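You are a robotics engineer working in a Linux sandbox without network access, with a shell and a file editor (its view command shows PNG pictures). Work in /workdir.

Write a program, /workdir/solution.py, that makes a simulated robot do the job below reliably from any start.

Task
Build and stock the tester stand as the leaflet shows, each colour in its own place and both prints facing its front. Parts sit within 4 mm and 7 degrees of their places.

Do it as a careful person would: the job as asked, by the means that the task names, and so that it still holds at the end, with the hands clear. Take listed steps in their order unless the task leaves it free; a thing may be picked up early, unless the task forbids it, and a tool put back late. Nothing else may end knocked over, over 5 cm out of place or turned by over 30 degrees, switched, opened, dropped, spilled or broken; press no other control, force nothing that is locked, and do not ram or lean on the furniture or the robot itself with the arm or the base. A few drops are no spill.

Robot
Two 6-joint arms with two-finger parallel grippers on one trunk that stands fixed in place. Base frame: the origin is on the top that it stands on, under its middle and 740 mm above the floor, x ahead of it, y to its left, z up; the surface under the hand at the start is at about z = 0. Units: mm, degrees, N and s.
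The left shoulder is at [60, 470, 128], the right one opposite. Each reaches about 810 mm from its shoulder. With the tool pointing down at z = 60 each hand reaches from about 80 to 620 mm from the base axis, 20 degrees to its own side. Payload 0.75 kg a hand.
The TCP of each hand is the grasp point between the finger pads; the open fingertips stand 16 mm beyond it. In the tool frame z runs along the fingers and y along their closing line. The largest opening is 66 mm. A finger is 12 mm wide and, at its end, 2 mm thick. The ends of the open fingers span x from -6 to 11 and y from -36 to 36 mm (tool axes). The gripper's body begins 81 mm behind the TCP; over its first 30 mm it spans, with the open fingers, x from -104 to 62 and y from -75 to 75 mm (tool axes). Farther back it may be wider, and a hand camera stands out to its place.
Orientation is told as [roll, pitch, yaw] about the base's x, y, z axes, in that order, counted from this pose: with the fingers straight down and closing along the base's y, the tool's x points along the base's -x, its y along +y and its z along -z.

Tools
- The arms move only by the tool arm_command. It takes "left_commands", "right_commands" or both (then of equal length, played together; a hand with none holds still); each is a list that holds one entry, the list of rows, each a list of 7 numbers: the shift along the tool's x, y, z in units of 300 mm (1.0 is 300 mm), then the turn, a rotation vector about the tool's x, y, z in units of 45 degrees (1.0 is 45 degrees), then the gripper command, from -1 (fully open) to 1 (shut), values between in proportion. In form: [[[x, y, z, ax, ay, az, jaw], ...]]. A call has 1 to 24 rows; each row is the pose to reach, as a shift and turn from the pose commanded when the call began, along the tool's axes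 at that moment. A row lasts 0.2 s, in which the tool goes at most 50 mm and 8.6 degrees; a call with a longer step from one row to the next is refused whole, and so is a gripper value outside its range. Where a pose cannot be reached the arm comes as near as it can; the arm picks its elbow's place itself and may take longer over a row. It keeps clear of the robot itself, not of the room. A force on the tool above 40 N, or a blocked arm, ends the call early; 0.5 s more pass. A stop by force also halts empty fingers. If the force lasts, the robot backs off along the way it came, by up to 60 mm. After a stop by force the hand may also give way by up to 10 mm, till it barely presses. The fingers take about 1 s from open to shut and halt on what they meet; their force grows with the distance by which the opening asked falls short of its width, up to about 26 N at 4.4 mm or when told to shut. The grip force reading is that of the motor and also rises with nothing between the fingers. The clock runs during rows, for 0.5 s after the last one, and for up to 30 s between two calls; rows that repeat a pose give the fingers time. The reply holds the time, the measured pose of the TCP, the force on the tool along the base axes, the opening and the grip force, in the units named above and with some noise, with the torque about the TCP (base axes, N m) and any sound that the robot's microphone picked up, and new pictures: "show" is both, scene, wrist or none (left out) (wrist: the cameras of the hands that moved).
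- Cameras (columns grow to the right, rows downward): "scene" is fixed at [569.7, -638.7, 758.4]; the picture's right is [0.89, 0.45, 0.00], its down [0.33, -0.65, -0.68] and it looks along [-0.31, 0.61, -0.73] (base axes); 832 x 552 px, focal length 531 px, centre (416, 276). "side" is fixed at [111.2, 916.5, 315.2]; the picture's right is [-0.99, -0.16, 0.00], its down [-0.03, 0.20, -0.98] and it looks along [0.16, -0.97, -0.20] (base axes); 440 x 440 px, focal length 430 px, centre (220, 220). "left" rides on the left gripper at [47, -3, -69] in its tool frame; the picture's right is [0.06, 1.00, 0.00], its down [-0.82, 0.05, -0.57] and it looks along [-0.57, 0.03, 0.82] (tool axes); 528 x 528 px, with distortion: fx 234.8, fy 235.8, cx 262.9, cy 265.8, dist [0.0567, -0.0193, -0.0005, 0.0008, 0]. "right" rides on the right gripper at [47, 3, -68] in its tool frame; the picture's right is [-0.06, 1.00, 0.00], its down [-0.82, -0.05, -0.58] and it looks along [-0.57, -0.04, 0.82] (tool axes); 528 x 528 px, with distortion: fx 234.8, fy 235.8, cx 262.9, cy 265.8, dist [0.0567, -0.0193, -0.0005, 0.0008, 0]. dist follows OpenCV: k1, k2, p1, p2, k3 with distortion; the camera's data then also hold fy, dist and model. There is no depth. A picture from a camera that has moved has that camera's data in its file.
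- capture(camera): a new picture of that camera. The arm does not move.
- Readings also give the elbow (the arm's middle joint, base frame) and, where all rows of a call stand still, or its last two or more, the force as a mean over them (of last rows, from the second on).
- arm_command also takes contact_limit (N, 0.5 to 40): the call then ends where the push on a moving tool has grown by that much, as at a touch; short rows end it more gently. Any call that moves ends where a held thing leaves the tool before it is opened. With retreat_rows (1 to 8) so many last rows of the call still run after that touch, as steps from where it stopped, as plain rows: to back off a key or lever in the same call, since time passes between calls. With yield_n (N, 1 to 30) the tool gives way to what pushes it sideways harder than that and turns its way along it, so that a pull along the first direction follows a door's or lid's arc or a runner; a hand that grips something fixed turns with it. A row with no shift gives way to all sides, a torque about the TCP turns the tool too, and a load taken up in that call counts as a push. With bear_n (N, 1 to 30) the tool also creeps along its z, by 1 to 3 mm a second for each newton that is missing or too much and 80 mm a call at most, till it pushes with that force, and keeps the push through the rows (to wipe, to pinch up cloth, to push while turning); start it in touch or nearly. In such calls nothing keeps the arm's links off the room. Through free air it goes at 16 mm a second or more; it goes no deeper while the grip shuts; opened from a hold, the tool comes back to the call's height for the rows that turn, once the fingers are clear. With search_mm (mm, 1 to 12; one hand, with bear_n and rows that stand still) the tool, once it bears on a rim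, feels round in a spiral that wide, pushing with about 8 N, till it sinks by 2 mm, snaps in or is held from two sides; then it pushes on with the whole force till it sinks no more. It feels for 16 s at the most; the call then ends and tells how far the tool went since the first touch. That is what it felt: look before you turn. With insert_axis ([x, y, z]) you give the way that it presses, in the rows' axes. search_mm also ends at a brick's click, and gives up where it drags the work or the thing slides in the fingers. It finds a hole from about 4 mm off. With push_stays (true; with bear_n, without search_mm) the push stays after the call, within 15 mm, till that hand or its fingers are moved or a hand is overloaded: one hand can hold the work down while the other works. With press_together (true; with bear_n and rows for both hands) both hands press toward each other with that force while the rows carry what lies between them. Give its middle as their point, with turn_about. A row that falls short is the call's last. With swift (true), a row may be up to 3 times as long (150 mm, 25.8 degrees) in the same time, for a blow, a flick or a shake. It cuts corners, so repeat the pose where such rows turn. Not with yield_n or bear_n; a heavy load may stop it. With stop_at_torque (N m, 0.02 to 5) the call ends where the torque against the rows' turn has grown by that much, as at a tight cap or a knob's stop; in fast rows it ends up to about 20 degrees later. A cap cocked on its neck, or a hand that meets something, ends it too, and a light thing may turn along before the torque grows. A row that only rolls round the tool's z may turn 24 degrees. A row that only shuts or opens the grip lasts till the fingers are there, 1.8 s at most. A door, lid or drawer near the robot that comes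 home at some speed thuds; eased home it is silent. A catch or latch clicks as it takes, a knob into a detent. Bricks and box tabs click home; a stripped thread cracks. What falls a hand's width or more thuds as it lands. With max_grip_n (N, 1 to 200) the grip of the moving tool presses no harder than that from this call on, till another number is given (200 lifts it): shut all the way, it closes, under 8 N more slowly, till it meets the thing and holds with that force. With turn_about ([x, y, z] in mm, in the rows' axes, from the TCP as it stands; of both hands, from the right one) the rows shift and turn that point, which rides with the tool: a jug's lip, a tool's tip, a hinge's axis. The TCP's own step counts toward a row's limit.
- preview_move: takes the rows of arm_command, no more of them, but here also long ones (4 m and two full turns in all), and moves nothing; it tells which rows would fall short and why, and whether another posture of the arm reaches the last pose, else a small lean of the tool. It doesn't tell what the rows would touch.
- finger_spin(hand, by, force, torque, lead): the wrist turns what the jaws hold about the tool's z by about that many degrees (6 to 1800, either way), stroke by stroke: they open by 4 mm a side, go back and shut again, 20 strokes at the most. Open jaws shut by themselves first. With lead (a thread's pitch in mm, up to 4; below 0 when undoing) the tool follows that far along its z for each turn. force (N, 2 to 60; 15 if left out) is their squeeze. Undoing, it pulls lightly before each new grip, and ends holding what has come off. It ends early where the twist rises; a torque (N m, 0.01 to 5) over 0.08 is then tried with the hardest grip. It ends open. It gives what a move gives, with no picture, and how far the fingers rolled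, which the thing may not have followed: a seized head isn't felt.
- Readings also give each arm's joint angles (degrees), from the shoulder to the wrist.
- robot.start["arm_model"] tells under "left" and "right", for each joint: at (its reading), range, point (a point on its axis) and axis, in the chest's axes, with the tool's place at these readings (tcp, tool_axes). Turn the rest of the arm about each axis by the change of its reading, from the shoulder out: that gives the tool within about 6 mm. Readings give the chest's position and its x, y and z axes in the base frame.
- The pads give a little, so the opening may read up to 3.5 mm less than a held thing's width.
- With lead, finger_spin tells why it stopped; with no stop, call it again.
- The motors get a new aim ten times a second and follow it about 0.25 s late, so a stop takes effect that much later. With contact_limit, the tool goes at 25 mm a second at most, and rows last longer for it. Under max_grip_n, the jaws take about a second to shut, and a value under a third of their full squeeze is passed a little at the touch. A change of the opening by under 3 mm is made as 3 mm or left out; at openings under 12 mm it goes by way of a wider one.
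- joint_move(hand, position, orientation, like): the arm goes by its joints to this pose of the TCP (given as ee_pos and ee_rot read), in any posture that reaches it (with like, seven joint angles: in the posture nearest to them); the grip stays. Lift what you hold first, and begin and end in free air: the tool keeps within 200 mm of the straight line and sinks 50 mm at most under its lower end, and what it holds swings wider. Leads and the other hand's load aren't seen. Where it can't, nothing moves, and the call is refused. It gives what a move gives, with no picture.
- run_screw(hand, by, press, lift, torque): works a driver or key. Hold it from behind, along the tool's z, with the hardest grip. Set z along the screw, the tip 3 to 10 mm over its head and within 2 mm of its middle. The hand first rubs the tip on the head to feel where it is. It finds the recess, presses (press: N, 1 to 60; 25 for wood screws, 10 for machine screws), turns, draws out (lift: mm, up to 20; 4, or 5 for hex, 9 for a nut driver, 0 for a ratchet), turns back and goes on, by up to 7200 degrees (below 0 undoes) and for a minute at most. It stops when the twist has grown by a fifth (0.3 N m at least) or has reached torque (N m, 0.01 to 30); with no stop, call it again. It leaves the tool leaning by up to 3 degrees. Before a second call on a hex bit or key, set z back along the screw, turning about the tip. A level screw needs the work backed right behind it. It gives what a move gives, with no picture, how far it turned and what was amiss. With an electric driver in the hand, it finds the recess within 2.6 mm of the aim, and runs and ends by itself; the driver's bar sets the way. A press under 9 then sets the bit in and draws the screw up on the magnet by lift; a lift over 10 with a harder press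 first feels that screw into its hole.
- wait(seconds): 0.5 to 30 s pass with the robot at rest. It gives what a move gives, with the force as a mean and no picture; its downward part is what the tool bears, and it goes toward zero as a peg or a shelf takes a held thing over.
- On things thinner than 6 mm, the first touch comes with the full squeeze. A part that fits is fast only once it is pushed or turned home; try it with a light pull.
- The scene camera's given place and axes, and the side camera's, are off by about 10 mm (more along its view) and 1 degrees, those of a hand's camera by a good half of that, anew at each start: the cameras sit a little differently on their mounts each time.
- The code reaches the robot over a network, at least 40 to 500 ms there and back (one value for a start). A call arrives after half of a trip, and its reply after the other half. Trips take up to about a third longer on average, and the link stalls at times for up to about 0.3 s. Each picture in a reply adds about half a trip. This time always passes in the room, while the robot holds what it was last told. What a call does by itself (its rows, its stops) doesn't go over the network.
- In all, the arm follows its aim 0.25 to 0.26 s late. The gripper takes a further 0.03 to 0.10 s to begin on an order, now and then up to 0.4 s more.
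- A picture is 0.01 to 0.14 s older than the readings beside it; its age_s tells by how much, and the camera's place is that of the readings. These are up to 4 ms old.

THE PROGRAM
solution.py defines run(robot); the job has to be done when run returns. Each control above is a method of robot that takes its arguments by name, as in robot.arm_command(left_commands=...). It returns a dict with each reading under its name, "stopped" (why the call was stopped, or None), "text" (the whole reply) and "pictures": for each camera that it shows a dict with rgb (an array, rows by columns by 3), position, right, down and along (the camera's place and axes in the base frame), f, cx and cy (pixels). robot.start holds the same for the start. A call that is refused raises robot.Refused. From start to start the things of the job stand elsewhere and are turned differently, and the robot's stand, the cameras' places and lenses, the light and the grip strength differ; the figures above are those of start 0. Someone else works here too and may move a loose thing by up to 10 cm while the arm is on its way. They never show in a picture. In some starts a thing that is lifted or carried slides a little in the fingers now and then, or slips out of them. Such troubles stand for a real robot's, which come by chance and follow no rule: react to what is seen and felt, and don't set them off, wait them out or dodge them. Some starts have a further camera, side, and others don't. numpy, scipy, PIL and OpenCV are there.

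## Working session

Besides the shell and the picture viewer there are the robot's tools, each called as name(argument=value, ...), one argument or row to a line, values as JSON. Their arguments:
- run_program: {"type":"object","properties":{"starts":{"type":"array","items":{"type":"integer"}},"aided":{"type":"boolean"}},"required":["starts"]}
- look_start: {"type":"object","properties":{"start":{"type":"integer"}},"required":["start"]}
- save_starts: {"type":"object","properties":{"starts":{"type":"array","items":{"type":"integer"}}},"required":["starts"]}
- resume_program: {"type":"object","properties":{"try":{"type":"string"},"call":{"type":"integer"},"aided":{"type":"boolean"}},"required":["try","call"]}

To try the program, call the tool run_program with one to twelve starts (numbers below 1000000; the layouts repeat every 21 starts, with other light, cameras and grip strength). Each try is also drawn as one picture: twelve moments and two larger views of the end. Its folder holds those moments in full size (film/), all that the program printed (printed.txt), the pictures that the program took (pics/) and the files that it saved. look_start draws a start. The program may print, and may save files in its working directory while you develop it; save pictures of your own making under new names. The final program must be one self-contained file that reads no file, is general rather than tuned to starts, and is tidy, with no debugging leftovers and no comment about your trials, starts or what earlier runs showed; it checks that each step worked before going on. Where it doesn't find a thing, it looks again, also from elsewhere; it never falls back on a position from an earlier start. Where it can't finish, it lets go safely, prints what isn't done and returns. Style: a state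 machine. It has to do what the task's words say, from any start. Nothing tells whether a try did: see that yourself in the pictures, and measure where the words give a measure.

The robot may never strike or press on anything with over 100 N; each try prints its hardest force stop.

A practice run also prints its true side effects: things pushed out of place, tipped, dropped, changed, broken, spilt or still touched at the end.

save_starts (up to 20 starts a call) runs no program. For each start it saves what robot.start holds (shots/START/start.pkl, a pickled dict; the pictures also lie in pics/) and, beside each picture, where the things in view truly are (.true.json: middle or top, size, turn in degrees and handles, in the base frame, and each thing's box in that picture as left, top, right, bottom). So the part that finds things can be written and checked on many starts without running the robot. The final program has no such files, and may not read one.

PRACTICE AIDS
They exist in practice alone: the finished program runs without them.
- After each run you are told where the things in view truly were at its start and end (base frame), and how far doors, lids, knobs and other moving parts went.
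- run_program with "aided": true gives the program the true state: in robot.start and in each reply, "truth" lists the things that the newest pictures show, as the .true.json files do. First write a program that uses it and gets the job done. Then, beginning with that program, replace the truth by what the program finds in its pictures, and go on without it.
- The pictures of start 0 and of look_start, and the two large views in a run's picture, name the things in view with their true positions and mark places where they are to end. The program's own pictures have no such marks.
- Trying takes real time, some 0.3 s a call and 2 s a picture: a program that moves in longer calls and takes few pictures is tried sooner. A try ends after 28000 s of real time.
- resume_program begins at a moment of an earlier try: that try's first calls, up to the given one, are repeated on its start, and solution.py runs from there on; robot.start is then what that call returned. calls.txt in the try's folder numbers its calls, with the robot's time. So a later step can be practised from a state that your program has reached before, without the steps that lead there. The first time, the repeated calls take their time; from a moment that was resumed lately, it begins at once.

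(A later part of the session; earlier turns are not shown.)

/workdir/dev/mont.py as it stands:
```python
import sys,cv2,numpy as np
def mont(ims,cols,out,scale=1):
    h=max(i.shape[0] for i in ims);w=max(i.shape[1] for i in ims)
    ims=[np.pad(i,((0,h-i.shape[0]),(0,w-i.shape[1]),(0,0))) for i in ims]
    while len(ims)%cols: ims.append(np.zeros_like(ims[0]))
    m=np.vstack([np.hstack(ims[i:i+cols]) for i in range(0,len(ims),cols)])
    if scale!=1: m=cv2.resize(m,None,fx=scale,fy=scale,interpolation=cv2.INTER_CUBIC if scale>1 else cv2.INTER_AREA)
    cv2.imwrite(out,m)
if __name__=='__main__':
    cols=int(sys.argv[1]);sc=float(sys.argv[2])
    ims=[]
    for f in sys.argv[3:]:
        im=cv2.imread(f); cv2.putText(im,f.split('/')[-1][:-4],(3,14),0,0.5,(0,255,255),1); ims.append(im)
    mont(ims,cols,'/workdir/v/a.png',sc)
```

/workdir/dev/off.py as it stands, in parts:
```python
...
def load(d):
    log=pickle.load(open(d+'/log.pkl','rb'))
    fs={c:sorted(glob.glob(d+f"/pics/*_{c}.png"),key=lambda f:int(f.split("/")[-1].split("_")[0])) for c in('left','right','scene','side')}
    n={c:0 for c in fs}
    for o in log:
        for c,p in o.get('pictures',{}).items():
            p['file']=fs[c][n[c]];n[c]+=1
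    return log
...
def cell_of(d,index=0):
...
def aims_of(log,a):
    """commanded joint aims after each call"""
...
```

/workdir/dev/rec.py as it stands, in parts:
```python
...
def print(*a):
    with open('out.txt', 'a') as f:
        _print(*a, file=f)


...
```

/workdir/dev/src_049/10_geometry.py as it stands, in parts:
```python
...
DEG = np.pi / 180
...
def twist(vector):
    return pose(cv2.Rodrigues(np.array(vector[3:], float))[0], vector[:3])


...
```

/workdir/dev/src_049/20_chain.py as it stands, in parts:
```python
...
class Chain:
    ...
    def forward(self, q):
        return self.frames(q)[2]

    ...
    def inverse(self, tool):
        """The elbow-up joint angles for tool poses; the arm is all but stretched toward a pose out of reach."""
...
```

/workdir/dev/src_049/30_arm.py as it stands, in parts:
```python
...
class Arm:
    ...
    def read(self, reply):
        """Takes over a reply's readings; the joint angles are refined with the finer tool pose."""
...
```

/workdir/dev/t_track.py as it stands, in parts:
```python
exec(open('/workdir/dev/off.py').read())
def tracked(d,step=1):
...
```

run_program(
  starts=[244,245,246,247,248,249,250,251,252,253,254,255],
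)

```text
start 244: the program ran to its end; ended at 1118 s after 488 calls; force stops 0; side effects: none; picture: runs/050_start244/film.png
truly, at the start (base frame, mm): tester plinth middle [313.0, 9.0, 11.0], turned -90.0 degrees; side panel middle [266.0, 340.0, 38.0], turned -90.0 degrees; side panel middle [266.0, 260.0, 38.0], turned -90.0 degrees; header card middle [431.0, 300.0, 72.0], turned -90.0 degrees; front strip middle [356.0, 300.0, 22.0], turned -90.0 degrees; lipstick deck middle [468.0, -201.0, 17.0], turned -90.0 degrees; beige lipstick middle [391.0, -243.0, 37.0], turned -150.0 degrees; pink lipstick middle [450.0, -39.0, 37.0], turned 8.0 degrees; orange lipstick middle [169.0, -207.0, 37.0], turned -124.0 degrees; red lipstick middle [291.0, -309.0, 37.0], turned -67.0 degrees; purple lipstick middle [94.0, 30.0, 37.0], turned -50.0 degrees; brown lipstick middle [165.0, -2.0, 37.0], turned -144.0 degrees; green balm pot middle [404.0, -369.0, 14.0], turned 130.0 degrees; yellow balm pot middle [141.0, -315.0, 14.0], turned 53.0 degrees; blue balm pot middle [325.0, -412.0, 14.0], turned 26.0 degrees; wooden rest middle [468.0, -201.0, 7.0], turned -90.0 degrees
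truly, at the end (base frame, mm): tester plinth middle [312.0, 10.0, 11.0], turned -90.0 degrees; side panel middle [330.0, 114.0, 40.0], turned -90.0 degrees; side panel middle [331.0, -94.0, 40.0], turned 90.0 degrees; header card middle [378.0, 10.0, 74.0], turned -90.0 degrees; front strip middle [245.0, 9.0, 30.0], turned -90.0 degrees; lipstick deck middle [331.0, 11.0, 65.0], turned 90.0 degrees; beige lipstick middle [331.0, 89.0, 54.0], turned -90.0 degrees; pink lipstick middle [330.0, 58.0, 54.0], turned 90.0 degrees; orange lipstick middle [331.0, 26.0, 54.0], turned -90.0 degrees; red lipstick middle [331.0, -4.0, 54.0], turned 90.0 degrees; purple lipstick middle [332.0, -35.0, 54.0], turned -180.0 degrees; brown lipstick middle [332.0, -66.0, 54.0], turned 90.0 degrees; green balm pot middle [274.0, 78.0, 30.0], turned 116.0 degrees; yellow balm pot middle [275.0, 10.0, 30.0], turned 143.0 degrees; blue balm pot middle [276.0, -58.0, 30.0], turned 101.0 degrees; round overcap middle [256.0, 577.0, 15.0], turned -90.0 degrees
The tester stand is built and stocked.

start 245: the program ran to its end; ended at 1235 s after 535 calls; force stops 0; side effects: none; picture: runs/050_start245/film.png
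truly, at the start (base frame, mm): tester plinth middle [213.0, 106.0, 11.0], turned 179.0 degrees; side panel middle [166.0, 340.0, 38.0], turned -90.0 degrees; side panel middle [166.0, 260.0, 38.0], turned -90.0 degrees; header card middle [331.0, 300.0, 72.0], turned -90.0 degrees; front strip middle [256.0, 300.0, 22.0], turned -90.0 degrees; lipstick deck middle [339.0, -198.0, 17.0], turned -85.0 degrees; beige lipstick middle [237.0, -258.0, 37.0], turned 17.0 degrees; pink lipstick middle [230.0, -23.0, 37.0], turned 39.0 degrees; orange lipstick middle [189.0, -75.0, 37.0], turned -77.0 degrees; red lipstick middle [114.0, -70.0, 37.0], turned 47.0 degrees; purple lipstick middle [320.0, -8.0, 37.0], turned 21.0 degrees; brown lipstick middle [438.0, -204.0, 37.0], turned 135.0 degrees; green balm pot middle [390.0, 60.0, 14.0], turned -162.0 degrees; yellow balm pot middle [303.0, -383.0, 14.0], turned 166.0 degrees; blue balm pot middle [198.0, -314.0, 14.0], turned 152.0 degrees; wooden rest middle [339.0, -198.0, 7.0], turned -85.0 degrees
truly, at the end (base frame, mm): tester plinth middle [214.0, 108.0, 11.0], turned 180.0 degrees; side panel middle [318.0, 90.0, 40.0], turned 179.0 degrees; side panel middle [110.0, 91.0, 40.0], turned 0.0 degrees; header card middle [213.0, 44.0, 74.0], turned 180.0 degrees; front strip middle [214.0, 176.0, 30.0], turned 180.0 degrees; lipstick deck middle [214.0, 91.0, 65.0], turned 0.0 degrees; beige lipstick middle [292.0, 91.0, 54.0], turned 180.0 degrees; pink lipstick middle [260.0, 90.0, 54.0], turned 89.0 degrees; orange lipstick middle [229.0, 90.0, 54.0], turned -90.0 degrees; red lipstick middle [199.0, 90.0, 54.0], turned -90.0 degrees; purple lipstick middle [168.0, 90.0, 54.0], turned -90.0 degrees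; brown lipstick middle [137.0, 91.0, 54.0], turned -90.0 degrees; green balm pot middle [282.0, 145.0, 30.0], turned -43.0 degrees; yellow balm pot middle [214.0, 145.0, 30.0], turned -171.0 degrees; blue balm pot middle [146.0, 146.0, 30.0], turned 117.0 degrees; wooden rest middle [339.0, -198.0, 7.0], turned -85.0 degrees
The tester stand is built and stocked.

start 246: the program ran to its end; ended at 1144 s after 480 calls; force stops 0; side effects: none; picture: runs/050_start246/film.png
truly, at the start (base frame, mm): tester plinth middle [182.0, -24.0, 11.0], turned -70.0 degrees; side panel middle [216.0, 290.0, 38.0], turned -90.0 degrees; side panel middle [216.0, 210.0, 38.0], turned -90.0 degrees; header card middle [381.0, 250.0, 72.0], turned -90.0 degrees; front strip middle [306.0, 250.0, 22.0], turned -90.0 degrees; lipstick deck middle [382.0, -248.0, 17.0], turned -85.0 degrees; beige lipstick middle [97.0, -238.0, 37.0], turned -55.0 degrees; pink lipstick middle [524.0, -338.0, 37.0], turned 80.0 degrees; orange lipstick middle [403.0, -74.0, 37.0], turned 117.0 degrees; red lipstick middle [388.0, 39.0, 37.0], turned 129.0 degrees; purple lipstick middle [244.0, -228.0, 37.0], turned -89.0 degrees; brown lipstick middle [311.0, -235.0, 37.0], turned 5.0 degrees; green balm pot middle [343.0, -55.0, 14.0], turned 65.0 degrees; yellow balm pot middle [312.0, -413.0, 14.0], turned 66.0 degrees; blue balm pot middle [162.0, -238.0, 14.0], turned 56.0 degrees; wooden rest middle [382.0, -248.0, 7.0], turned -85.0 degrees
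truly, at the end (base frame, mm): tester plinth middle [182.0, -25.0, 11.0], turned -70.0 degrees; side panel middle [162.0, 79.0, 40.0], turned -70.0 degrees; side panel middle [235.0, -116.0, 40.0], turned 110.0 degrees; header card middle [242.0, -3.0, 74.0], turned -70.0 degrees; front strip middle [118.0, -49.0, 30.0], turned -70.0 degrees; lipstick deck middle [198.0, -19.0, 65.0], turned -70.0 degrees; beige lipstick middle [172.0, 54.0, 54.0], turned 110.0 degrees; pink lipstick middle [182.0, 26.0, 54.0], turned 110.0 degrees; orange lipstick middle [192.0, -5.0, 54.0], turned 110.0 degrees; red lipstick middle [203.0, -34.0, 54.0], turned -160.0 degrees; purple lipstick middle [214.0, -63.0, 54.0], turned -160.0 degrees; brown lipstick middle [225.0, -91.0, 54.0], turned 20.0 degrees; green balm pot middle [123.0, 26.0, 30.0], turned -80.0 degrees; yellow balm pot middle [146.0, -38.0, 30.0], turned 161.0 degrees; blue balm pot middle [170.0, -101.0, 30.0], turned 91.0 degrees; round overcap middle [262.0, 531.0, 15.0], turned -90.0 degrees
The tester stand is built and stocked.

start 247: the program ran to its end; ended at 1039 s after 457 calls; force stops 0; side effects: none; picture: runs/050_start247/film.png
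truly, at the start (base frame, mm): tester plinth middle [288.0, 5.0, 11.0], turned -87.0 degrees; side panel middle [266.0, 290.0, 38.0], turned -90.0 degrees; side panel middle [266.0, 210.0, 38.0], turned -90.0 degrees; header card middle [431.0, 250.0, 72.0], turned -90.0 degrees; front strip middle [356.0, 250.0, 22.0], turned -90.0 degrees; lipstick deck middle [428.0, -225.0, 17.0], turned -94.0 degrees; beige lipstick middle [195.0, -323.0, 37.0], turned 148.0 degrees; pink lipstick middle [267.0, -282.0, 37.0], turned 91.0 degrees; orange lipstick middle [299.0, -339.0, 37.0], turned 54.0 degrees; red lipstick middle [443.0, -74.0, 37.0], turned -167.0 degrees; purple lipstick middle [229.0, -220.0, 37.0], turned -161.0 degrees; brown lipstick middle [583.0, -262.0, 37.0], turned 78.0 degrees; green balm pot middle [243.0, -162.0, 14.0], turned 106.0 degrees; yellow balm pot middle [460.0, -410.0, 14.0], turned 24.0 degrees; blue balm pot middle [304.0, -201.0, 14.0], turned -177.0 degrees; wooden rest middle [428.0, -225.0, 7.0], turned -94.0 degrees
truly, at the end (base frame, mm): tester plinth middle [290.0, 6.0, 11.0], turned -87.0 degrees; side panel middle [302.0, 111.0, 40.0], turned -87.0 degrees; side panel middle [314.0, -97.0, 40.0], turned 93.0 degrees; header card middle [354.0, 9.0, 74.0], turned -87.0 degrees; front strip middle [222.0, 3.0, 30.0], turned -87.0 degrees; lipstick deck middle [308.0, 7.0, 65.0], turned -87.0 degrees; beige lipstick middle [304.0, 85.0, 54.0], turned -177.0 degrees; pink lipstick middle [306.0, 54.0, 54.0], turned 3.0 degrees; orange lipstick middle [308.0, 23.0, 54.0], turned 93.0 degrees; red lipstick middle [310.0, -9.0, 54.0], turned 93.0 degrees; purple lipstick middle [310.0, -40.0, 54.0], turned -177.0 degrees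; brown lipstick middle [313.0, -69.0, 54.0], turned -87.0 degrees; green balm pot middle [248.0, 72.0, 30.0], turned 33.0 degrees; yellow balm pot middle [252.0, 5.0, 30.0], turned 116.0 degrees; blue balm pot middle [257.0, -63.0, 30.0], turned -145.0 degrees; round overcap middle [256.0, 527.0, 15.0], turned -90.0 degrees
The tester stand is built and stocked.

start 248: the program ran to its end; ended at 1034 s after 468 calls; force stops 0; side effects: none; picture: runs/050_start248/film.png
truly, at the start (base frame, mm): tester plinth middle [292.0, 41.0, 11.0], turned -92.0 degrees; side panel middle [266.0, 340.0, 38.0], turned -90.0 degrees; side panel middle [266.0, 260.0, 38.0], turned -90.0 degrees; header card middle [431.0, 300.0, 72.0], turned -90.0 degrees; front strip middle [356.0, 300.0, 22.0], turned -90.0 degrees; lipstick deck middle [460.0, -141.0, 17.0], turned -95.0 degrees; beige lipstick middle [388.0, -257.0, 37.0], turned -119.0 degrees; pink lipstick middle [434.0, -316.0, 37.0], turned -148.0 degrees; orange lipstick middle [277.0, -286.0, 37.0], turned 58.0 degrees; red lipstick middle [362.0, -192.0, 37.0], turned -91.0 degrees; purple lipstick middle [108.0, -96.0, 37.0], turned 150.0 degrees; brown lipstick middle [106.0, -52.0, 37.0], turned 118.0 degrees; green balm pot middle [120.0, -288.0, 14.0], turned -41.0 degrees; yellow balm pot middle [291.0, -166.0, 14.0], turned 42.0 degrees; blue balm pot middle [259.0, -349.0, 14.0], turned 34.0 degrees; leaflet middle [621.0, 41.0, 133.0], turned -91.0 degrees
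truly, at the end (base frame, mm): tester plinth middle [293.0, 40.0, 11.0], turned -92.0 degrees; side panel middle [314.0, 144.0, 40.0], turned 88.0 degrees; side panel middle [306.0, -64.0, 40.0], turned 88.0 degrees; header card middle [356.0, 38.0, 74.0], turned -92.0 degrees; front strip middle [225.0, 42.0, 30.0], turned -92.0 degrees; lipstick deck middle [310.0, 40.0, 65.0], turned 88.0 degrees; beige lipstick middle [313.0, 118.0, 54.0], turned 88.0 degrees; pink lipstick middle [312.0, 86.0, 54.0], turned -92.0 degrees; orange lipstick middle [311.0, 56.0, 54.0], turned 178.0 degrees; red lipstick middle [310.0, 25.0, 54.0], turned 88.0 degrees; purple lipstick middle [309.0, -6.0, 54.0], turned 178.0 degrees; brown lipstick middle [307.0, -37.0, 54.0], turned -92.0 degrees; green balm pot middle [258.0, 111.0, 30.0], turned 32.0 degrees; yellow balm pot middle [256.0, 42.0, 30.0], turned 87.0 degrees; blue balm pot middle [253.0, -26.0, 30.0], turned 95.0 degrees; round overcap middle [256.0, 577.0, 15.0], turned -90.0 degrees
The tester stand is built and stocked.

start 249: the program ran to its end; ended at 1043 s after 437 calls; force stops 0; side effects: none; picture: runs/050_start249/film.png
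truly, at the start (base frame, mm): tester plinth middle [311.0, 40.0, 11.0], turned -90.0 degrees; side panel middle [266.0, 340.0, 38.0], turned -90.0 degrees; side panel middle [266.0, 260.0, 38.0], turned -90.0 degrees; header card middle [431.0, 300.0, 72.0], turned -90.0 degrees; front strip middle [356.0, 300.0, 22.0], turned -90.0 degrees; lipstick deck middle [443.0, -190.0, 17.0], turned -94.0 degrees; beige lipstick middle [202.0, -73.0, 37.0], turned 81.0 degrees; pink lipstick middle [244.0, -309.0, 37.0], turned -147.0 degrees; orange lipstick middle [199.0, 16.0, 37.0], turned -112.0 degrees; red lipstick middle [404.0, -369.0, 37.0], turned 66.0 degrees; purple lipstick middle [467.0, -13.0, 37.0], turned 46.0 degrees; brown lipstick middle [465.0, 146.0, 37.0], turned -47.0 degrees; green balm pot middle [537.0, -259.0, 14.0], turned 48.0 degrees; yellow balm pot middle [183.0, -302.0, 14.0], turned -16.0 degrees; blue balm pot middle [141.0, -103.0, 14.0], turned 44.0 degrees; leaflet middle [621.0, 95.0, 133.0], turned -95.0 degrees
truly, at the end (base frame, mm): tester plinth middle [311.0, 40.0, 11.0], turned -90.0 degrees; side panel middle [328.0, 144.0, 40.0], turned -90.0 degrees; side panel middle [329.0, -64.0, 40.0], turned 90.0 degrees; header card middle [376.0, 40.0, 74.0], turned -90.0 degrees; front strip middle [243.0, 40.0, 30.0], turned -90.0 degrees; lipstick deck middle [329.0, 40.0, 65.0], turned 90.0 degrees; beige lipstick middle [328.0, 117.0, 54.0], turned 90.0 degrees; pink lipstick middle [328.0, 87.0, 54.0], turned -90.0 degrees; orange lipstick middle [328.0, 55.0, 54.0], turned -90.0 degrees; red lipstick middle [329.0, 25.0, 54.0], turned -90.0 degrees; purple lipstick middle [330.0, -5.0, 54.0], turned 90.0 degrees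; brown lipstick middle [329.0, -38.0, 54.0], turned -180.0 degrees; green balm pot middle [273.0, 109.0, 30.0], turned 48.0 degrees; yellow balm pot middle [273.0, 40.0, 30.0], turned 10.0 degrees; blue balm pot middle [273.0, -28.0, 30.0], turned 44.0 degrees; round overcap middle [256.0, 577.0, 15.0], turned -90.0 degrees
The tester stand is built and stocked.

start 250: the program ran to its end; ended at 1212 s after 506 calls; force stops 0; side effects: none; picture: runs/050_start250/film.png
truly, at the start (base frame, mm): tester plinth middle [258.0, 54.0, 11.0], turned 93.0 degrees; side panel middle [216.0, 340.0, 38.0], turned -90.0 degrees; side panel middle [216.0, 260.0, 38.0], turned -90.0 degrees; header card middle [381.0, 300.0, 72.0], turned -90.0 degrees; front strip middle [306.0, 300.0, 22.0], turned -90.0 degrees; lipstick deck middle [409.0, -214.0, 17.0], turned -78.0 degrees; beige lipstick middle [324.0, -120.0, 37.0], turned 147.0 degrees; pink lipstick middle [410.0, 71.0, 37.0], turned -100.0 degrees; orange lipstick middle [116.0, 43.0, 37.0], turned -13.0 degrees; red lipstick middle [437.0, 11.0, 37.0], turned 56.0 degrees; purple lipstick middle [378.0, -31.0, 37.0], turned -38.0 degrees; brown lipstick middle [306.0, -261.0, 37.0], turned -13.0 degrees; green balm pot middle [117.0, -23.0, 14.0], turned -159.0 degrees; yellow balm pot middle [105.0, -308.0, 14.0], turned 45.0 degrees; blue balm pot middle [257.0, -345.0, 14.0], turned -134.0 degrees; wooden rest middle [409.0, -214.0, 7.0], turned -78.0 degrees
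truly, at the end (base frame, mm): tester plinth middle [257.0, 54.0, 11.0], turned 93.0 degrees; side panel middle [234.0, 157.0, 40.0], turned -87.0 degrees; side panel middle [246.0, -51.0, 40.0], turned -87.0 degrees; header card middle [191.0, 50.0, 74.0], turned 93.0 degrees; front strip middle [325.0, 59.0, 30.0], turned 93.0 degrees; lipstick deck middle [239.0, 53.0, 65.0], turned -86.0 degrees; beige lipstick middle [245.0, -24.0, 54.0], turned -176.0 degrees; pink lipstick middle [243.0, 6.0, 54.0], turned -177.0 degrees; orange lipstick middle [241.0, 37.0, 54.0], turned -87.0 degrees; red lipstick middle [239.0, 68.0, 54.0], turned 4.0 degrees; purple lipstick middle [237.0, 99.0, 54.0], turned -86.0 degrees; brown lipstick middle [234.0, 130.0, 54.0], turned -87.0 degrees; green balm pot middle [299.0, -11.0, 30.0], turned -111.0 degrees; yellow balm pot middle [295.0, 57.0, 30.0], turned -56.0 degrees; blue balm pot middle [291.0, 125.0, 30.0], turned -162.0 degrees; round overcap middle [262.0, 581.0, 15.0], turned -90.0 degrees
The tester stand is built and stocked.

start 251: the program ran to its end; ended at 1210 s after 515 calls; force stops 0; side effects: none; picture: runs/050_start251/film.png
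truly, at the start (base frame, mm): tester plinth middle [363.0, 11.0, 11.0], turned -86.0 degrees; side panel middle [216.0, 290.0, 38.0], turned -90.0 degrees; side panel middle [216.0, 210.0, 38.0], turned -90.0 degrees; header card middle [381.0, 250.0, 72.0], turned -90.0 degrees; front strip middle [306.0, 250.0, 22.0], turned -90.0 degrees; lipstick deck middle [401.0, -245.0, 17.0], turned -90.0 degrees; beige lipstick middle [286.0, -282.0, 37.0], turned 87.0 degrees; pink lipstick middle [202.0, -17.0, 37.0], turned 46.0 degrees; orange lipstick middle [250.0, 22.0, 37.0], turned 37.0 degrees; red lipstick middle [7.0, -235.0, 37.0], turned 173.0 degrees; purple lipstick middle [240.0, -127.0, 37.0], turned -3.0 degrees; brown lipstick middle [193.0, -303.0, 37.0], turned 50.0 degrees; green balm pot middle [232.0, -379.0, 14.0], turned -53.0 degrees; yellow balm pot middle [195.0, -180.0, 14.0], turned 108.0 degrees; blue balm pot middle [326.0, -360.0, 14.0], turned 153.0 degrees; leaflet middle [569.0, -35.0, 133.0], turned -90.0 degrees
truly, at the end (base frame, mm): tester plinth middle [364.0, 13.0, 11.0], turned -87.0 degrees; side panel middle [376.0, 118.0, 40.0], turned 93.0 degrees; side panel middle [388.0, -89.0, 40.0], turned 93.0 degrees; header card middle [427.0, 18.0, 74.0], turned -87.0 degrees; front strip middle [296.0, 9.0, 30.0], turned -87.0 degrees; lipstick deck middle [383.0, 15.0, 65.0], turned 93.0 degrees; beige lipstick middle [378.0, 92.0, 54.0], turned 4.0 degrees; pink lipstick middle [380.0, 60.0, 54.0], turned 93.0 degrees; orange lipstick middle [382.0, 30.0, 54.0], turned -87.0 degrees; red lipstick middle [383.0, 0.0, 54.0], turned -177.0 degrees; purple lipstick middle [385.0, -31.0, 54.0], turned 94.0 degrees; brown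 lipstick middle [387.0, -62.0, 54.0], turned 4.0 degrees; green balm pot middle [322.0, 78.0, 30.0], turned 175.0 degrees; yellow balm pot middle [327.0, 12.0, 30.0], turned 109.0 degrees; blue balm pot middle [331.0, -57.0, 30.0], turned -144.0 degrees; round overcap middle [262.0, 531.0, 15.0], turned -90.0 degrees
The tester stand is built and stocked.

start 252: the program ran to its end; ended at 1262 s after 541 calls; force stops 0; side effects: none; picture: runs/050_start252/film.png
truly, at the start (base frame, mm): tester plinth middle [319.0, 80.0, 11.0], turned 166.0 degrees; side panel middle [266.0, 340.0, 38.0], turned -90.0 degrees; side panel middle [266.0, 260.0, 38.0], turned -90.0 degrees; header card middle [431.0, 300.0, 72.0], turned -90.0 degrees; front strip middle [356.0, 300.0, 22.0], turned -90.0 degrees; lipstick deck middle [430.0, -257.0, 17.0], turned -105.0 degrees; beige lipstick middle [410.0, -76.0, 37.0], turned 106.0 degrees; pink lipstick middle [154.0, -94.0, 37.0], turned -122.0 degrees; orange lipstick middle [129.0, -136.0, 37.0], turned -53.0 degrees; red lipstick middle [88.0, -274.0, 37.0], turned -135.0 degrees; purple lipstick middle [69.0, -180.0, 37.0], turned -110.0 degrees; brown lipstick middle [221.0, -180.0, 37.0], turned 126.0 degrees; green balm pot middle [584.0, -211.0, 14.0], turned -85.0 degrees; yellow balm pot middle [258.0, -325.0, 14.0], turned 178.0 degrees; blue balm pot middle [314.0, -121.0, 14.0], turned -85.0 degrees; wooden rest middle [430.0, -257.0, 7.0], turned -105.0 degrees
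truly, at the end (base frame, mm): tester plinth middle [321.0, 80.0, 11.0], turned 167.0 degrees; side panel middle [216.0, 87.0, 40.0], turned -13.0 degrees; side panel middle [418.0, 39.0, 40.0], turned 167.0 degrees; header card middle [306.0, 18.0, 74.0], turned 167.0 degrees; front strip middle [337.0, 146.0, 30.0], turned 167.0 degrees; lipstick deck middle [317.0, 63.0, 65.0], turned -14.0 degrees; beige lipstick middle [393.0, 46.0, 54.0], turned 166.0 degrees; pink lipstick middle [363.0, 51.0, 54.0], turned 166.0 degrees; orange lipstick middle [333.0, 59.0, 54.0], turned -104.0 degrees; red lipstick middle [303.0, 67.0, 54.0], turned -14.0 degrees; purple lipstick middle [272.0, 74.0, 54.0], turned 166.0 degrees; brown lipstick middle [241.0, 81.0, 54.0], turned -14.0 degrees; green balm pot middle [396.0, 101.0, 30.0], turned -63.0 degrees; yellow balm pot middle [330.0, 117.0, 30.0], turned 91.0 degrees; blue balm pot middle [264.0, 132.0, 30.0], turned -97.0 degrees; round overcap middle [312.0, 581.0, 15.0], turned -90.0 degrees
The tester stand is built and stocked.

start 253: the program ran to its end; ended at 2617 s after 989 calls; force stops 0; side effects: none; picture: runs/050_start253/film.png
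truly, at the start (base frame, mm): tester plinth middle [275.0, 40.0, 11.0], turned -13.0 degrees; side panel middle [166.0, 340.0, 38.0], turned -90.0 degrees; side panel middle [166.0, 260.0, 38.0], turned -90.0 degrees; header card middle [331.0, 300.0, 72.0], turned -90.0 degrees; front strip middle [256.0, 300.0, 22.0], turned -90.0 degrees; lipstick deck middle [361.0, -197.0, 17.0], turned -89.0 degrees; beige lipstick middle [188.0, -279.0, 37.0], turned 98.0 degrees; pink lipstick middle [278.0, -224.0, 37.0], turned -51.0 degrees; orange lipstick middle [227.0, -307.0, 37.0], turned 58.0 degrees; red lipstick middle [103.0, 58.0, 37.0], turned 70.0 degrees; purple lipstick middle [71.0, -131.0, 37.0], turned -102.0 degrees; brown lipstick middle [162.0, -88.0, 37.0], turned 88.0 degrees; green balm pot middle [454.0, -348.0, 14.0], turned 123.0 degrees; yellow balm pot middle [141.0, -186.0, 14.0], turned -1.0 degrees; blue balm pot middle [309.0, -386.0, 14.0], turned -37.0 degrees; wooden rest middle [361.0, -197.0, 7.0], turned -89.0 degrees
truly, at the end (base frame, mm): tester plinth middle [275.0, 41.0, 11.0], turned -13.0 degrees; side panel middle [380.0, 35.0, 40.0], turned -13.0 degrees; side panel middle [177.0, 82.0, 40.0], turned 167.0 degrees; header card middle [290.0, 103.0, 74.0], turned -13.0 degrees; front strip middle [-89.0, 381.0, 2.0], turned 24.0 degrees; lipstick deck middle [279.0, 58.0, 65.0], turned -13.0 degrees; beige lipstick middle [204.0, 77.0, 54.0], turned -103.0 degrees; pink lipstick middle [234.0, 69.0, 54.0], turned -13.0 degrees; orange lipstick middle [265.0, 62.0, 54.0], turned -103.0 degrees; red lipstick middle [294.0, 54.0, 54.0], turned 77.0 degrees; purple lipstick middle [325.0, 48.0, 54.0], turned 77.0 degrees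; brown lipstick middle [355.0, 40.0, 54.0], turned 167.0 degrees; green balm pot middle [200.0, 20.0, 30.0], turned 80.0 degrees; yellow balm pot middle [266.0, 5.0, 30.0], turned 31.0 degrees; blue balm pot middle [333.0, -11.0, 30.0], turned 115.0 degrees; round overcap middle [268.0, 582.0, 15.0], turned -90.0 degrees
survey: not found yet: purple lipstick
carry: the left arm was stopped: stopped in row 12 (left hand): the held thing left the tool; the commanded pose is now the measured one
approach: the front strip is not where it was
approach: the front strip is not where it was
approach: the front strip is not where it was
grasp: the fingers have not closed on the front strip
search: the front strip is not to be found
approach: the front strip is not where it was
approach: the front strip is not where it was
approach: the front strip is not where it was
approach: the front strip is not where it was
approach: the front strip is not where it was
Not done: front strip.

start 254: the program ran to its end; ended at 1077 s after 484 calls; force stops 0; side effects: none; picture: runs/050_start254/film.png
truly, at the start (base frame, mm): tester plinth middle [329.0, 58.0, 11.0], turned -94.0 degrees; side panel middle [266.0, 340.0, 38.0], turned -90.0 degrees; side panel middle [266.0, 260.0, 38.0], turned -90.0 degrees; header card middle [431.0, 300.0, 72.0], turned -90.0 degrees; front strip middle [356.0, 300.0, 22.0], turned -90.0 degrees; lipstick deck middle [438.0, -210.0, 17.0], turned -91.0 degrees; beige lipstick middle [442.0, 26.0, 37.0], turned -160.0 degrees; pink lipstick middle [143.0, 142.0, 37.0], turned 25.0 degrees; orange lipstick middle [215.0, 165.0, 37.0], turned 22.0 degrees; red lipstick middle [477.0, 148.0, 37.0], turned 103.0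 degrees; purple lipstick middle [286.0, -135.0, 37.0], turned 88.0 degrees; brown lipstick middle [159.0, 40.0, 37.0], turned -118.0 degrees; green balm pot middle [304.0, -327.0, 14.0], turned -167.0 degrees; yellow balm pot middle [515.0, -366.0, 14.0], turned 15.0 degrees; blue balm pot middle [292.0, -396.0, 14.0], turned -65.0 degrees; wooden rest middle [438.0, -210.0, 7.0], turned -91.0 degrees
truly, at the end (base frame, mm): tester plinth middle [329.0, 57.0, 11.0], turned -94.0 degrees; side panel middle [354.0, 160.0, 40.0], turned -94.0 degrees; side panel middle [340.0, -48.0, 40.0], turned 86.0 degrees; header card middle [395.0, 52.0, 74.0], turned -94.0 degrees; front strip middle [261.0, 62.0, 30.0], turned -94.0 degrees; lipstick deck middle [348.0, 56.0, 65.0], turned -94.0 degrees; beige lipstick middle [352.0, 133.0, 54.0], turned -4.0 degrees; pink lipstick middle [351.0, 101.0, 54.0], turned 86.0 degrees; orange lipstick middle [349.0, 71.0, 54.0], turned 86.0 degrees; red lipstick middle [347.0, 39.0, 54.0], turned -94.0 degrees; purple lipstick middle [344.0, 10.0, 54.0], turned 86.0 degrees; brown lipstick middle [342.0, -21.0, 54.0], turned 176.0 degrees; green balm pot middle [296.0, 128.0, 30.0], turned 69.0 degrees; yellow balm pot middle [292.0, 60.0, 30.0], turned -4.0 degrees; blue balm pot middle [287.0, -7.0, 30.0], turned 8.0 degrees; round overcap middle [256.0, 577.0, 15.0], turned -90.0 degrees
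The tester stand is built and stocked.

start 255: the program ran to its end; ended at 1086 s after 501 calls; force stops 0; side effects: none; picture: runs/050_start255/film.png
truly, at the start (base frame, mm): tester plinth middle [360.0, -1.0, 11.0], turned -19.0 degrees; side panel middle [266.0, 290.0, 38.0], turned -90.0 degrees; side panel middle [266.0, 210.0, 38.0], turned -90.0 degrees; header card middle [431.0, 250.0, 72.0], turned -90.0 degrees; front strip middle [356.0, 250.0, 22.0], turned -90.0 degrees; lipstick deck middle [454.0, -267.0, 17.0], turned -85.0 degrees; beige lipstick middle [345.0, -189.0, 37.0], turned -158.0 degrees; pink lipstick middle [298.0, -274.0, 37.0], turned -11.0 degrees; orange lipstick middle [238.0, -468.0, 37.0], turned -129.0 degrees; red lipstick middle [174.0, 37.0, 37.0], turned -169.0 degrees; purple lipstick middle [294.0, -156.0, 37.0], turned 98.0 degrees; brown lipstick middle [119.0, -155.0, 37.0], turned -173.0 degrees; green balm pot middle [550.0, -425.0, 14.0], turned -110.0 degrees; yellow balm pot middle [288.0, -220.0, 14.0], turned 116.0 degrees; blue balm pot middle [241.0, -317.0, 14.0], turned -65.0 degrees; wooden rest middle [454.0, -267.0, 7.0], turned -85.0 degrees
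truly, at the end (base frame, mm): tester plinth middle [361.0, 0.0, 11.0], turned -19.0 degrees; side panel middle [269.0, 52.0, 40.0], turned -19.0 degrees; side panel middle [465.0, -18.0, 40.0], turned -19.0 degrees; header card middle [384.0, 62.0, 74.0], turned -19.0 degrees; front strip middle [339.0, -64.0, 30.0], turned -19.0 degrees; lipstick deck middle [368.0, 17.0, 65.0], turned -20.0 degrees; beige lipstick middle [295.0, 43.0, 54.0], turned -110.0 degrees; pink lipstick middle [325.0, 33.0, 54.0], turned 160.0 degrees; orange lipstick middle [353.0, 23.0, 54.0], turned -20.0 degrees; red lipstick middle [383.0, 11.0, 54.0], turned -110.0 degrees; purple lipstick middle [412.0, 0.0, 54.0], turned 160.0 degrees; brown lipstick middle [440.0, -10.0, 54.0], turned -110.0 degrees; green balm pot middle [285.0, -14.0, 30.0], turned -56.0 degrees; yellow balm pot middle [349.0, -36.0, 30.0], turned 140.0 degrees; blue balm pot middle [414.0, -58.0, 30.0], turned -43.0 degrees; round overcap middle [256.0, 527.0, 15.0], turned -90.0 degrees
The tester stand is built and stocked.
```

View /workdir/runs/050_start253/film.png

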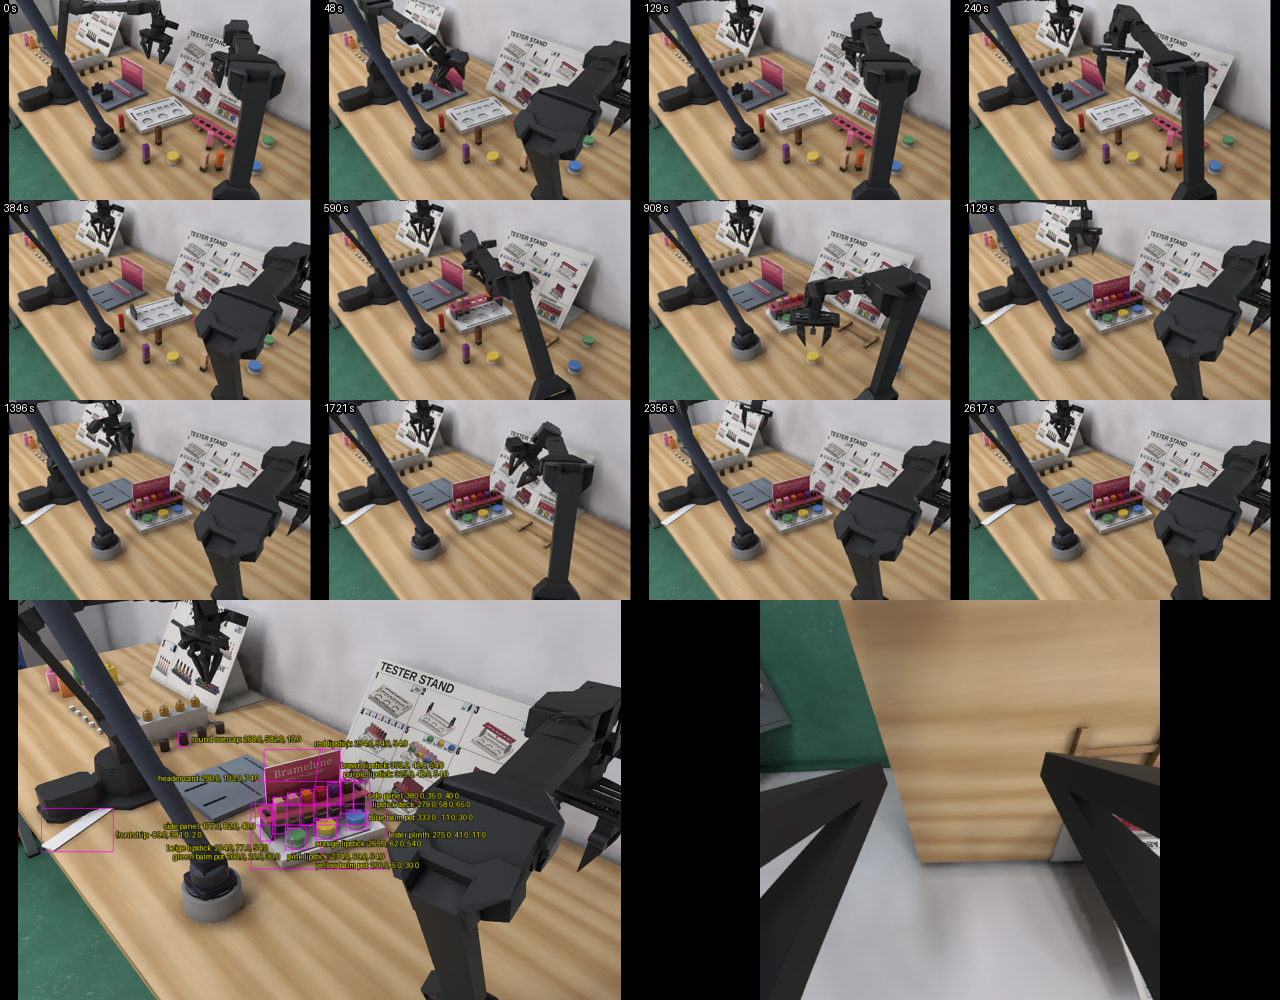

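```bash
cd /workdir; ls runs/050_start253/pics | grep png | sed -n '100,175p' | tr '\n' ' '; echo; awk 'NR>=470 && NR<=560' runs/050_start253/calls.txt | cut -c1-100 | awk '{printf "%s:%s ",$1,$2; if (NF>4) print $0}'
```

```text
281_right.png 283_right.png 289_right.png 292_right.png 311_right.png 314_left.png 317_left.png 319_left.png 324_left.png 328_left.png 340_left.png 345_right.png 348_right.png 351_right.png 357_right.png 360_right.png 379_right.png 383_left.png 385_left.png 389_left.png 393_left.png 397_left.png 412_left.png 415_right.png 419_right.png 421_right.png 425_right.png 429_right.png 437_right.png 440_right.png 442_right.png 444_right.png 448_right.png 451_right.png 463_right.png 467_right.png 469_right.png 471_right.png 475_right.png 478_right.png 487_right.png 491_left.png 494_left.png 498_left.png 503_left.png 506_left.png 521_left.png 523_left.png 525_left.png 527_left.png 534_left.png 538_left.png 540_left.png 543_left.png 546_right.png 549_left.png 552_right.png 555_left.png 558_left.png 561_left.png 563_left.png 566_left.png 568_left.png 570_left.png 572_left.png 574_left.png 576_left.png 578_left.png 582_left.png 585_left.png 587_left.png 593_left.png 596_left.png 598_left.png 601_left.png 604_right.png 
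470:1101.2 471:1103.4 472:1104.6 473:1107.2 474:1109.3 475:1115.3 476:1117.2 477:1119.9 478:1121.7 479:1123.0 480:1128.6 481:1129.4 482:1130.7 483:1134.1 484:1135.4 485:1141.0 486:1142.4 487:1143.7 488:1148.1 489:1151.6 490:1152.9 491:1156.5 492:1161.6 493:1162.9 494:1168.1 495:1172.4 496:1173.6 497:1178.1 498:1181.8 499:1183.0 500:1189.3 501:1190.6 502:1196.2 503:1197.0 504:1198.3 505:1201.7 506:1202.9 507:1208.5 508:1209.4 509:1210.7 510:1216.2 511:1217.4 512:1222.6 513:1223.9 514:1227.9 515:1229.2 516:1234.3 517:1235.6 518:1242.3 519:1243.6 520:1248.8 521:1250.0 522:1255.7 523:1258.4 524:1259.7 525:1265.3 526:1266.7 527:1268.0 528:1273.9 529:1275.2 530:1277.0 531:1279.7 532:1281.8 533:1288.0 534:1289.7 535:1291.0 536:1296.6 537:1297.5 538:1298.7 539:1302.7 540:1304.0 541:1309.7 542:1311.2 543:1312.4 544:1316.5 545:1319.8 546:1321.1 547:1324.5 548:1328.4 549:1329.7 550:1333.6 551:1339.0 552:1340.2 553:1345.6 554:1346.9 555:1352.1 556:1355.6 557:1356.8 558:1362.5 559:1363.9 560:1365.2 
```

```bash
cd /workdir; cat > /tmp/c.py <<'E'
exec(open('/workdir/dev/off.py').read())
for d in ['/workdir/runs/047_start211']:
    c,log,notes=cell_of(d);L,R=c.arms;al=aims_of(log,L)
    for i,o in enumerate(log):
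        if o['tag'] in('grasp front strip','carry front strip') and 'left_commands' in o['args']:
            prev=al[max(k for k in al if k<i)];T=L.chain.forward(prev)
            print(i,o['tag'],len(o['args']['left_commands'][0]))
            if 'carry' in o['tag']:
              for r in o['args']['left_commands'][0]:
                P=T@twist(np.array(r[:6])*np.repeat([300,45*DEG],3));print('   ',P[:3,3].round(),(L.chain.inverse(P)/DEG).round())
E
python3 /tmp/c.py; grep -A3 "== front strip" runs/047_start211/out.txt; sed -n 468,480p runs/050_start253/calls.txt; python3 - <<'E'
import json,glob
for n in (503,506,521,523,525,527,534,538,540):
    j=json.load(open(glob.glob('/workdir/runs/050_start253/pics/%d_left*.json'%n)[0]));print(n,{k:j[k] for k in j if k in('position','t','along')})
E
```

```text
449 grasp front strip 7
450 grasp front strip 7
451 carry front strip 24
    [258. 339.  66.] [ -34.  -14.  138.    1.   55. -120.]
    [264. 330.  74.] [ -35.  -13.  135.    1.   57. -114.]
    [271. 320.  81.] [ -36.  -12.  132.    1.   58. -107.]
    [277. 310.  88.] [ -37.  -11.  130.    1.   60. -101.]
    [282. 300.  96.] [-38.  -9. 127.   1.  62. -94.]
    [287. 290. 103.] [-39.  -8. 124.   1.  63. -88.]
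    [292. 280. 111.] [-40.  -7. 121.   1.  65. -81.]
    [296. 269. 118.] [-41.  -6. 118.   1.  66. -75.]
    [300. 259. 125.] [-42.  -5. 115.   1.  68. -68.]
    [303. 249. 133.] [-43.  -3. 113.   1.  70. -62.]
    [306. 239. 140.] [-44.  -2. 110.   1.  71. -55.]
    [308. 228. 147.] [-45.  -1. 107.   1.  73. -49.]
    [310. 218. 154.] [-46.   0. 104.   1.  75. -42.]
    [311. 208. 161.] [-47.   1. 101.   1.  76. -36.]
    [312. 198. 168.] [-48.   3.  98.   1.  78. -29.]
    [313. 188. 175.] [-48.   4.  96.   1.  80. -23.]
    [313. 178. 182.] [-49.   5.  93.   1.  81. -16.]
    [312. 168. 188.] [-50.   6.  90.   1.  83. -10.]
    [311. 159. 195.] [-51.   7.  87.   1.  84.  -3.]
    [310. 149. 201.] [-52.   9.  84.   1.  86.   3.]
    [308. 140. 208.] [-53.  10.  81.   1.  88.  10.]
    [306. 131. 214.] [-54.  11.  79.   1.  89.  16.]
    [303. 122. 220.] [-55.  12.  76.   1.  91.  22.]
    [300. 114. 226.] [-56.  13.  73.   1.  93.  29.]
452 carry front strip 24
    [297. 105. 232.] [-57.  14.  70.   1.  94.  35.]
    [293.  97. 238.] [-58.  16.  67.   1.  96.  42.]
    [289.  90. 243.] [-59.  17.  65.   1.  98.  48.]
    [285.  82. 248.] [-60.  18.  62.   1.  99.  55.]
    [280.  75. 254.] [-61.  19.  59.   1. 101.  61.]
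    [275.  68. 259.] [-62.  20.  56.   1. 102.  68.]
    [270.  62. 264.] [-63.  22.  53.   1. 104.  74.]
    [264.  55. 268.] [-64.  23.  50.   1. 106.  81.]
    [258.  50. 273.] [-65.  24.  48.   1. 107.  87.]
    [252.  44. 277.] [-66.  25.  45.   1. 109.  94.]
    [245.  39. 282.] [-67.  26.  42.   1. 111. 100.]
    [239.  34. 286.] [-68.  28.  39.   1. 112. 107.]
    [232.  30. 289.] [-69.  29.  36.   1. 114. 113.]
    [224.  26. 293.] [-70.  30.  33.   1. 116. 120.]
    [217.  23. 296.] [-71.  31.  31.   1. 117. 126.]
    [222.   9. 265.] [-71.  31.  37.   1. 111. 126.]
    [227.  -1. 232.] [-71.  31.  44.   1. 104. 126.]
    [229.  -8. 198.] [-71.  31.  50.   1.  97. 126.]
    [231. -10. 163.] [-71.  31.  57.   1.  91. 126.]
    [231.  -9. 128.] [-71.  31.  64.   1.  84. 126.]
    [230.  -4.  94.] [-71.  31.  70.   1.  78. 126.]
    [230.  -4.  94.] [-71.  31.  70.   1.  78. 126.]
    [230.  -4.  94.] [-71.  31.  70.   1.  78. 126.]
    [230.  -4.  94.] [-71.  31.  70.   1.  78. 126.]
== front strip left cost 1.4 tilt 0 [-34.   0.  22.] seat call 443
 pre [ 0.26  0.34 -0.01  0.01] 0.91 23
 pre [ 0.22 -0.18 -0.06 -0.03] 0.89 22
 pre [-0.29  0.12  0.02  0.08] 0.84 21
468 1097.5 s arm_command
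469 1099.9 s arm_command
470 1101.2 s arm_command
471 1103.4 s arm_command
472 1104.6 s arm_command
473 1107.2 s arm_command
474 1109.3 s arm_command
475 1115.3 s arm_command
476 1117.2 s arm_command
477 1119.9 s arm_command
478 1121.7 s arm_command
479 1123.0 s arm_command
480 1128.6 s arm_command
503 {'position': [389.8, 81.1, 221.0], 'along': [-0.7901, 0.1833, -0.5848]}
506 {'position': [395.2, 76.2, 206.1], 'along': [-0.8218, 0.1977, -0.5344]}
521 {'position': [151.8, 29.3, 281.8], 'along': [0.7908, 0.4478, -0.4172]}
523 {'position': [255.1, 288.1, 159.0], 'along': [0.0091, 0.5791, -0.8152]}
525 {'position': [255.0, 292.3, 130.5], 'along': [0.0107, 0.5779, -0.816]}
527 {'position': [255.4, 292.0, 104.9], 'along': [0.0108, 0.5777, -0.8163]}
534 {'position': [252.0, 267.0, 282.9], 'along': [0.4981, 0.1387, -0.8559]}
538 {'position': [327.4, 308.0, 270.1], 'along': [-0.5471, -0.4342, -0.7156]}
540 {'position': [264.8, 256.6, 342.1], 'along': [-0.4023, 0.269, -0.8751]}
```

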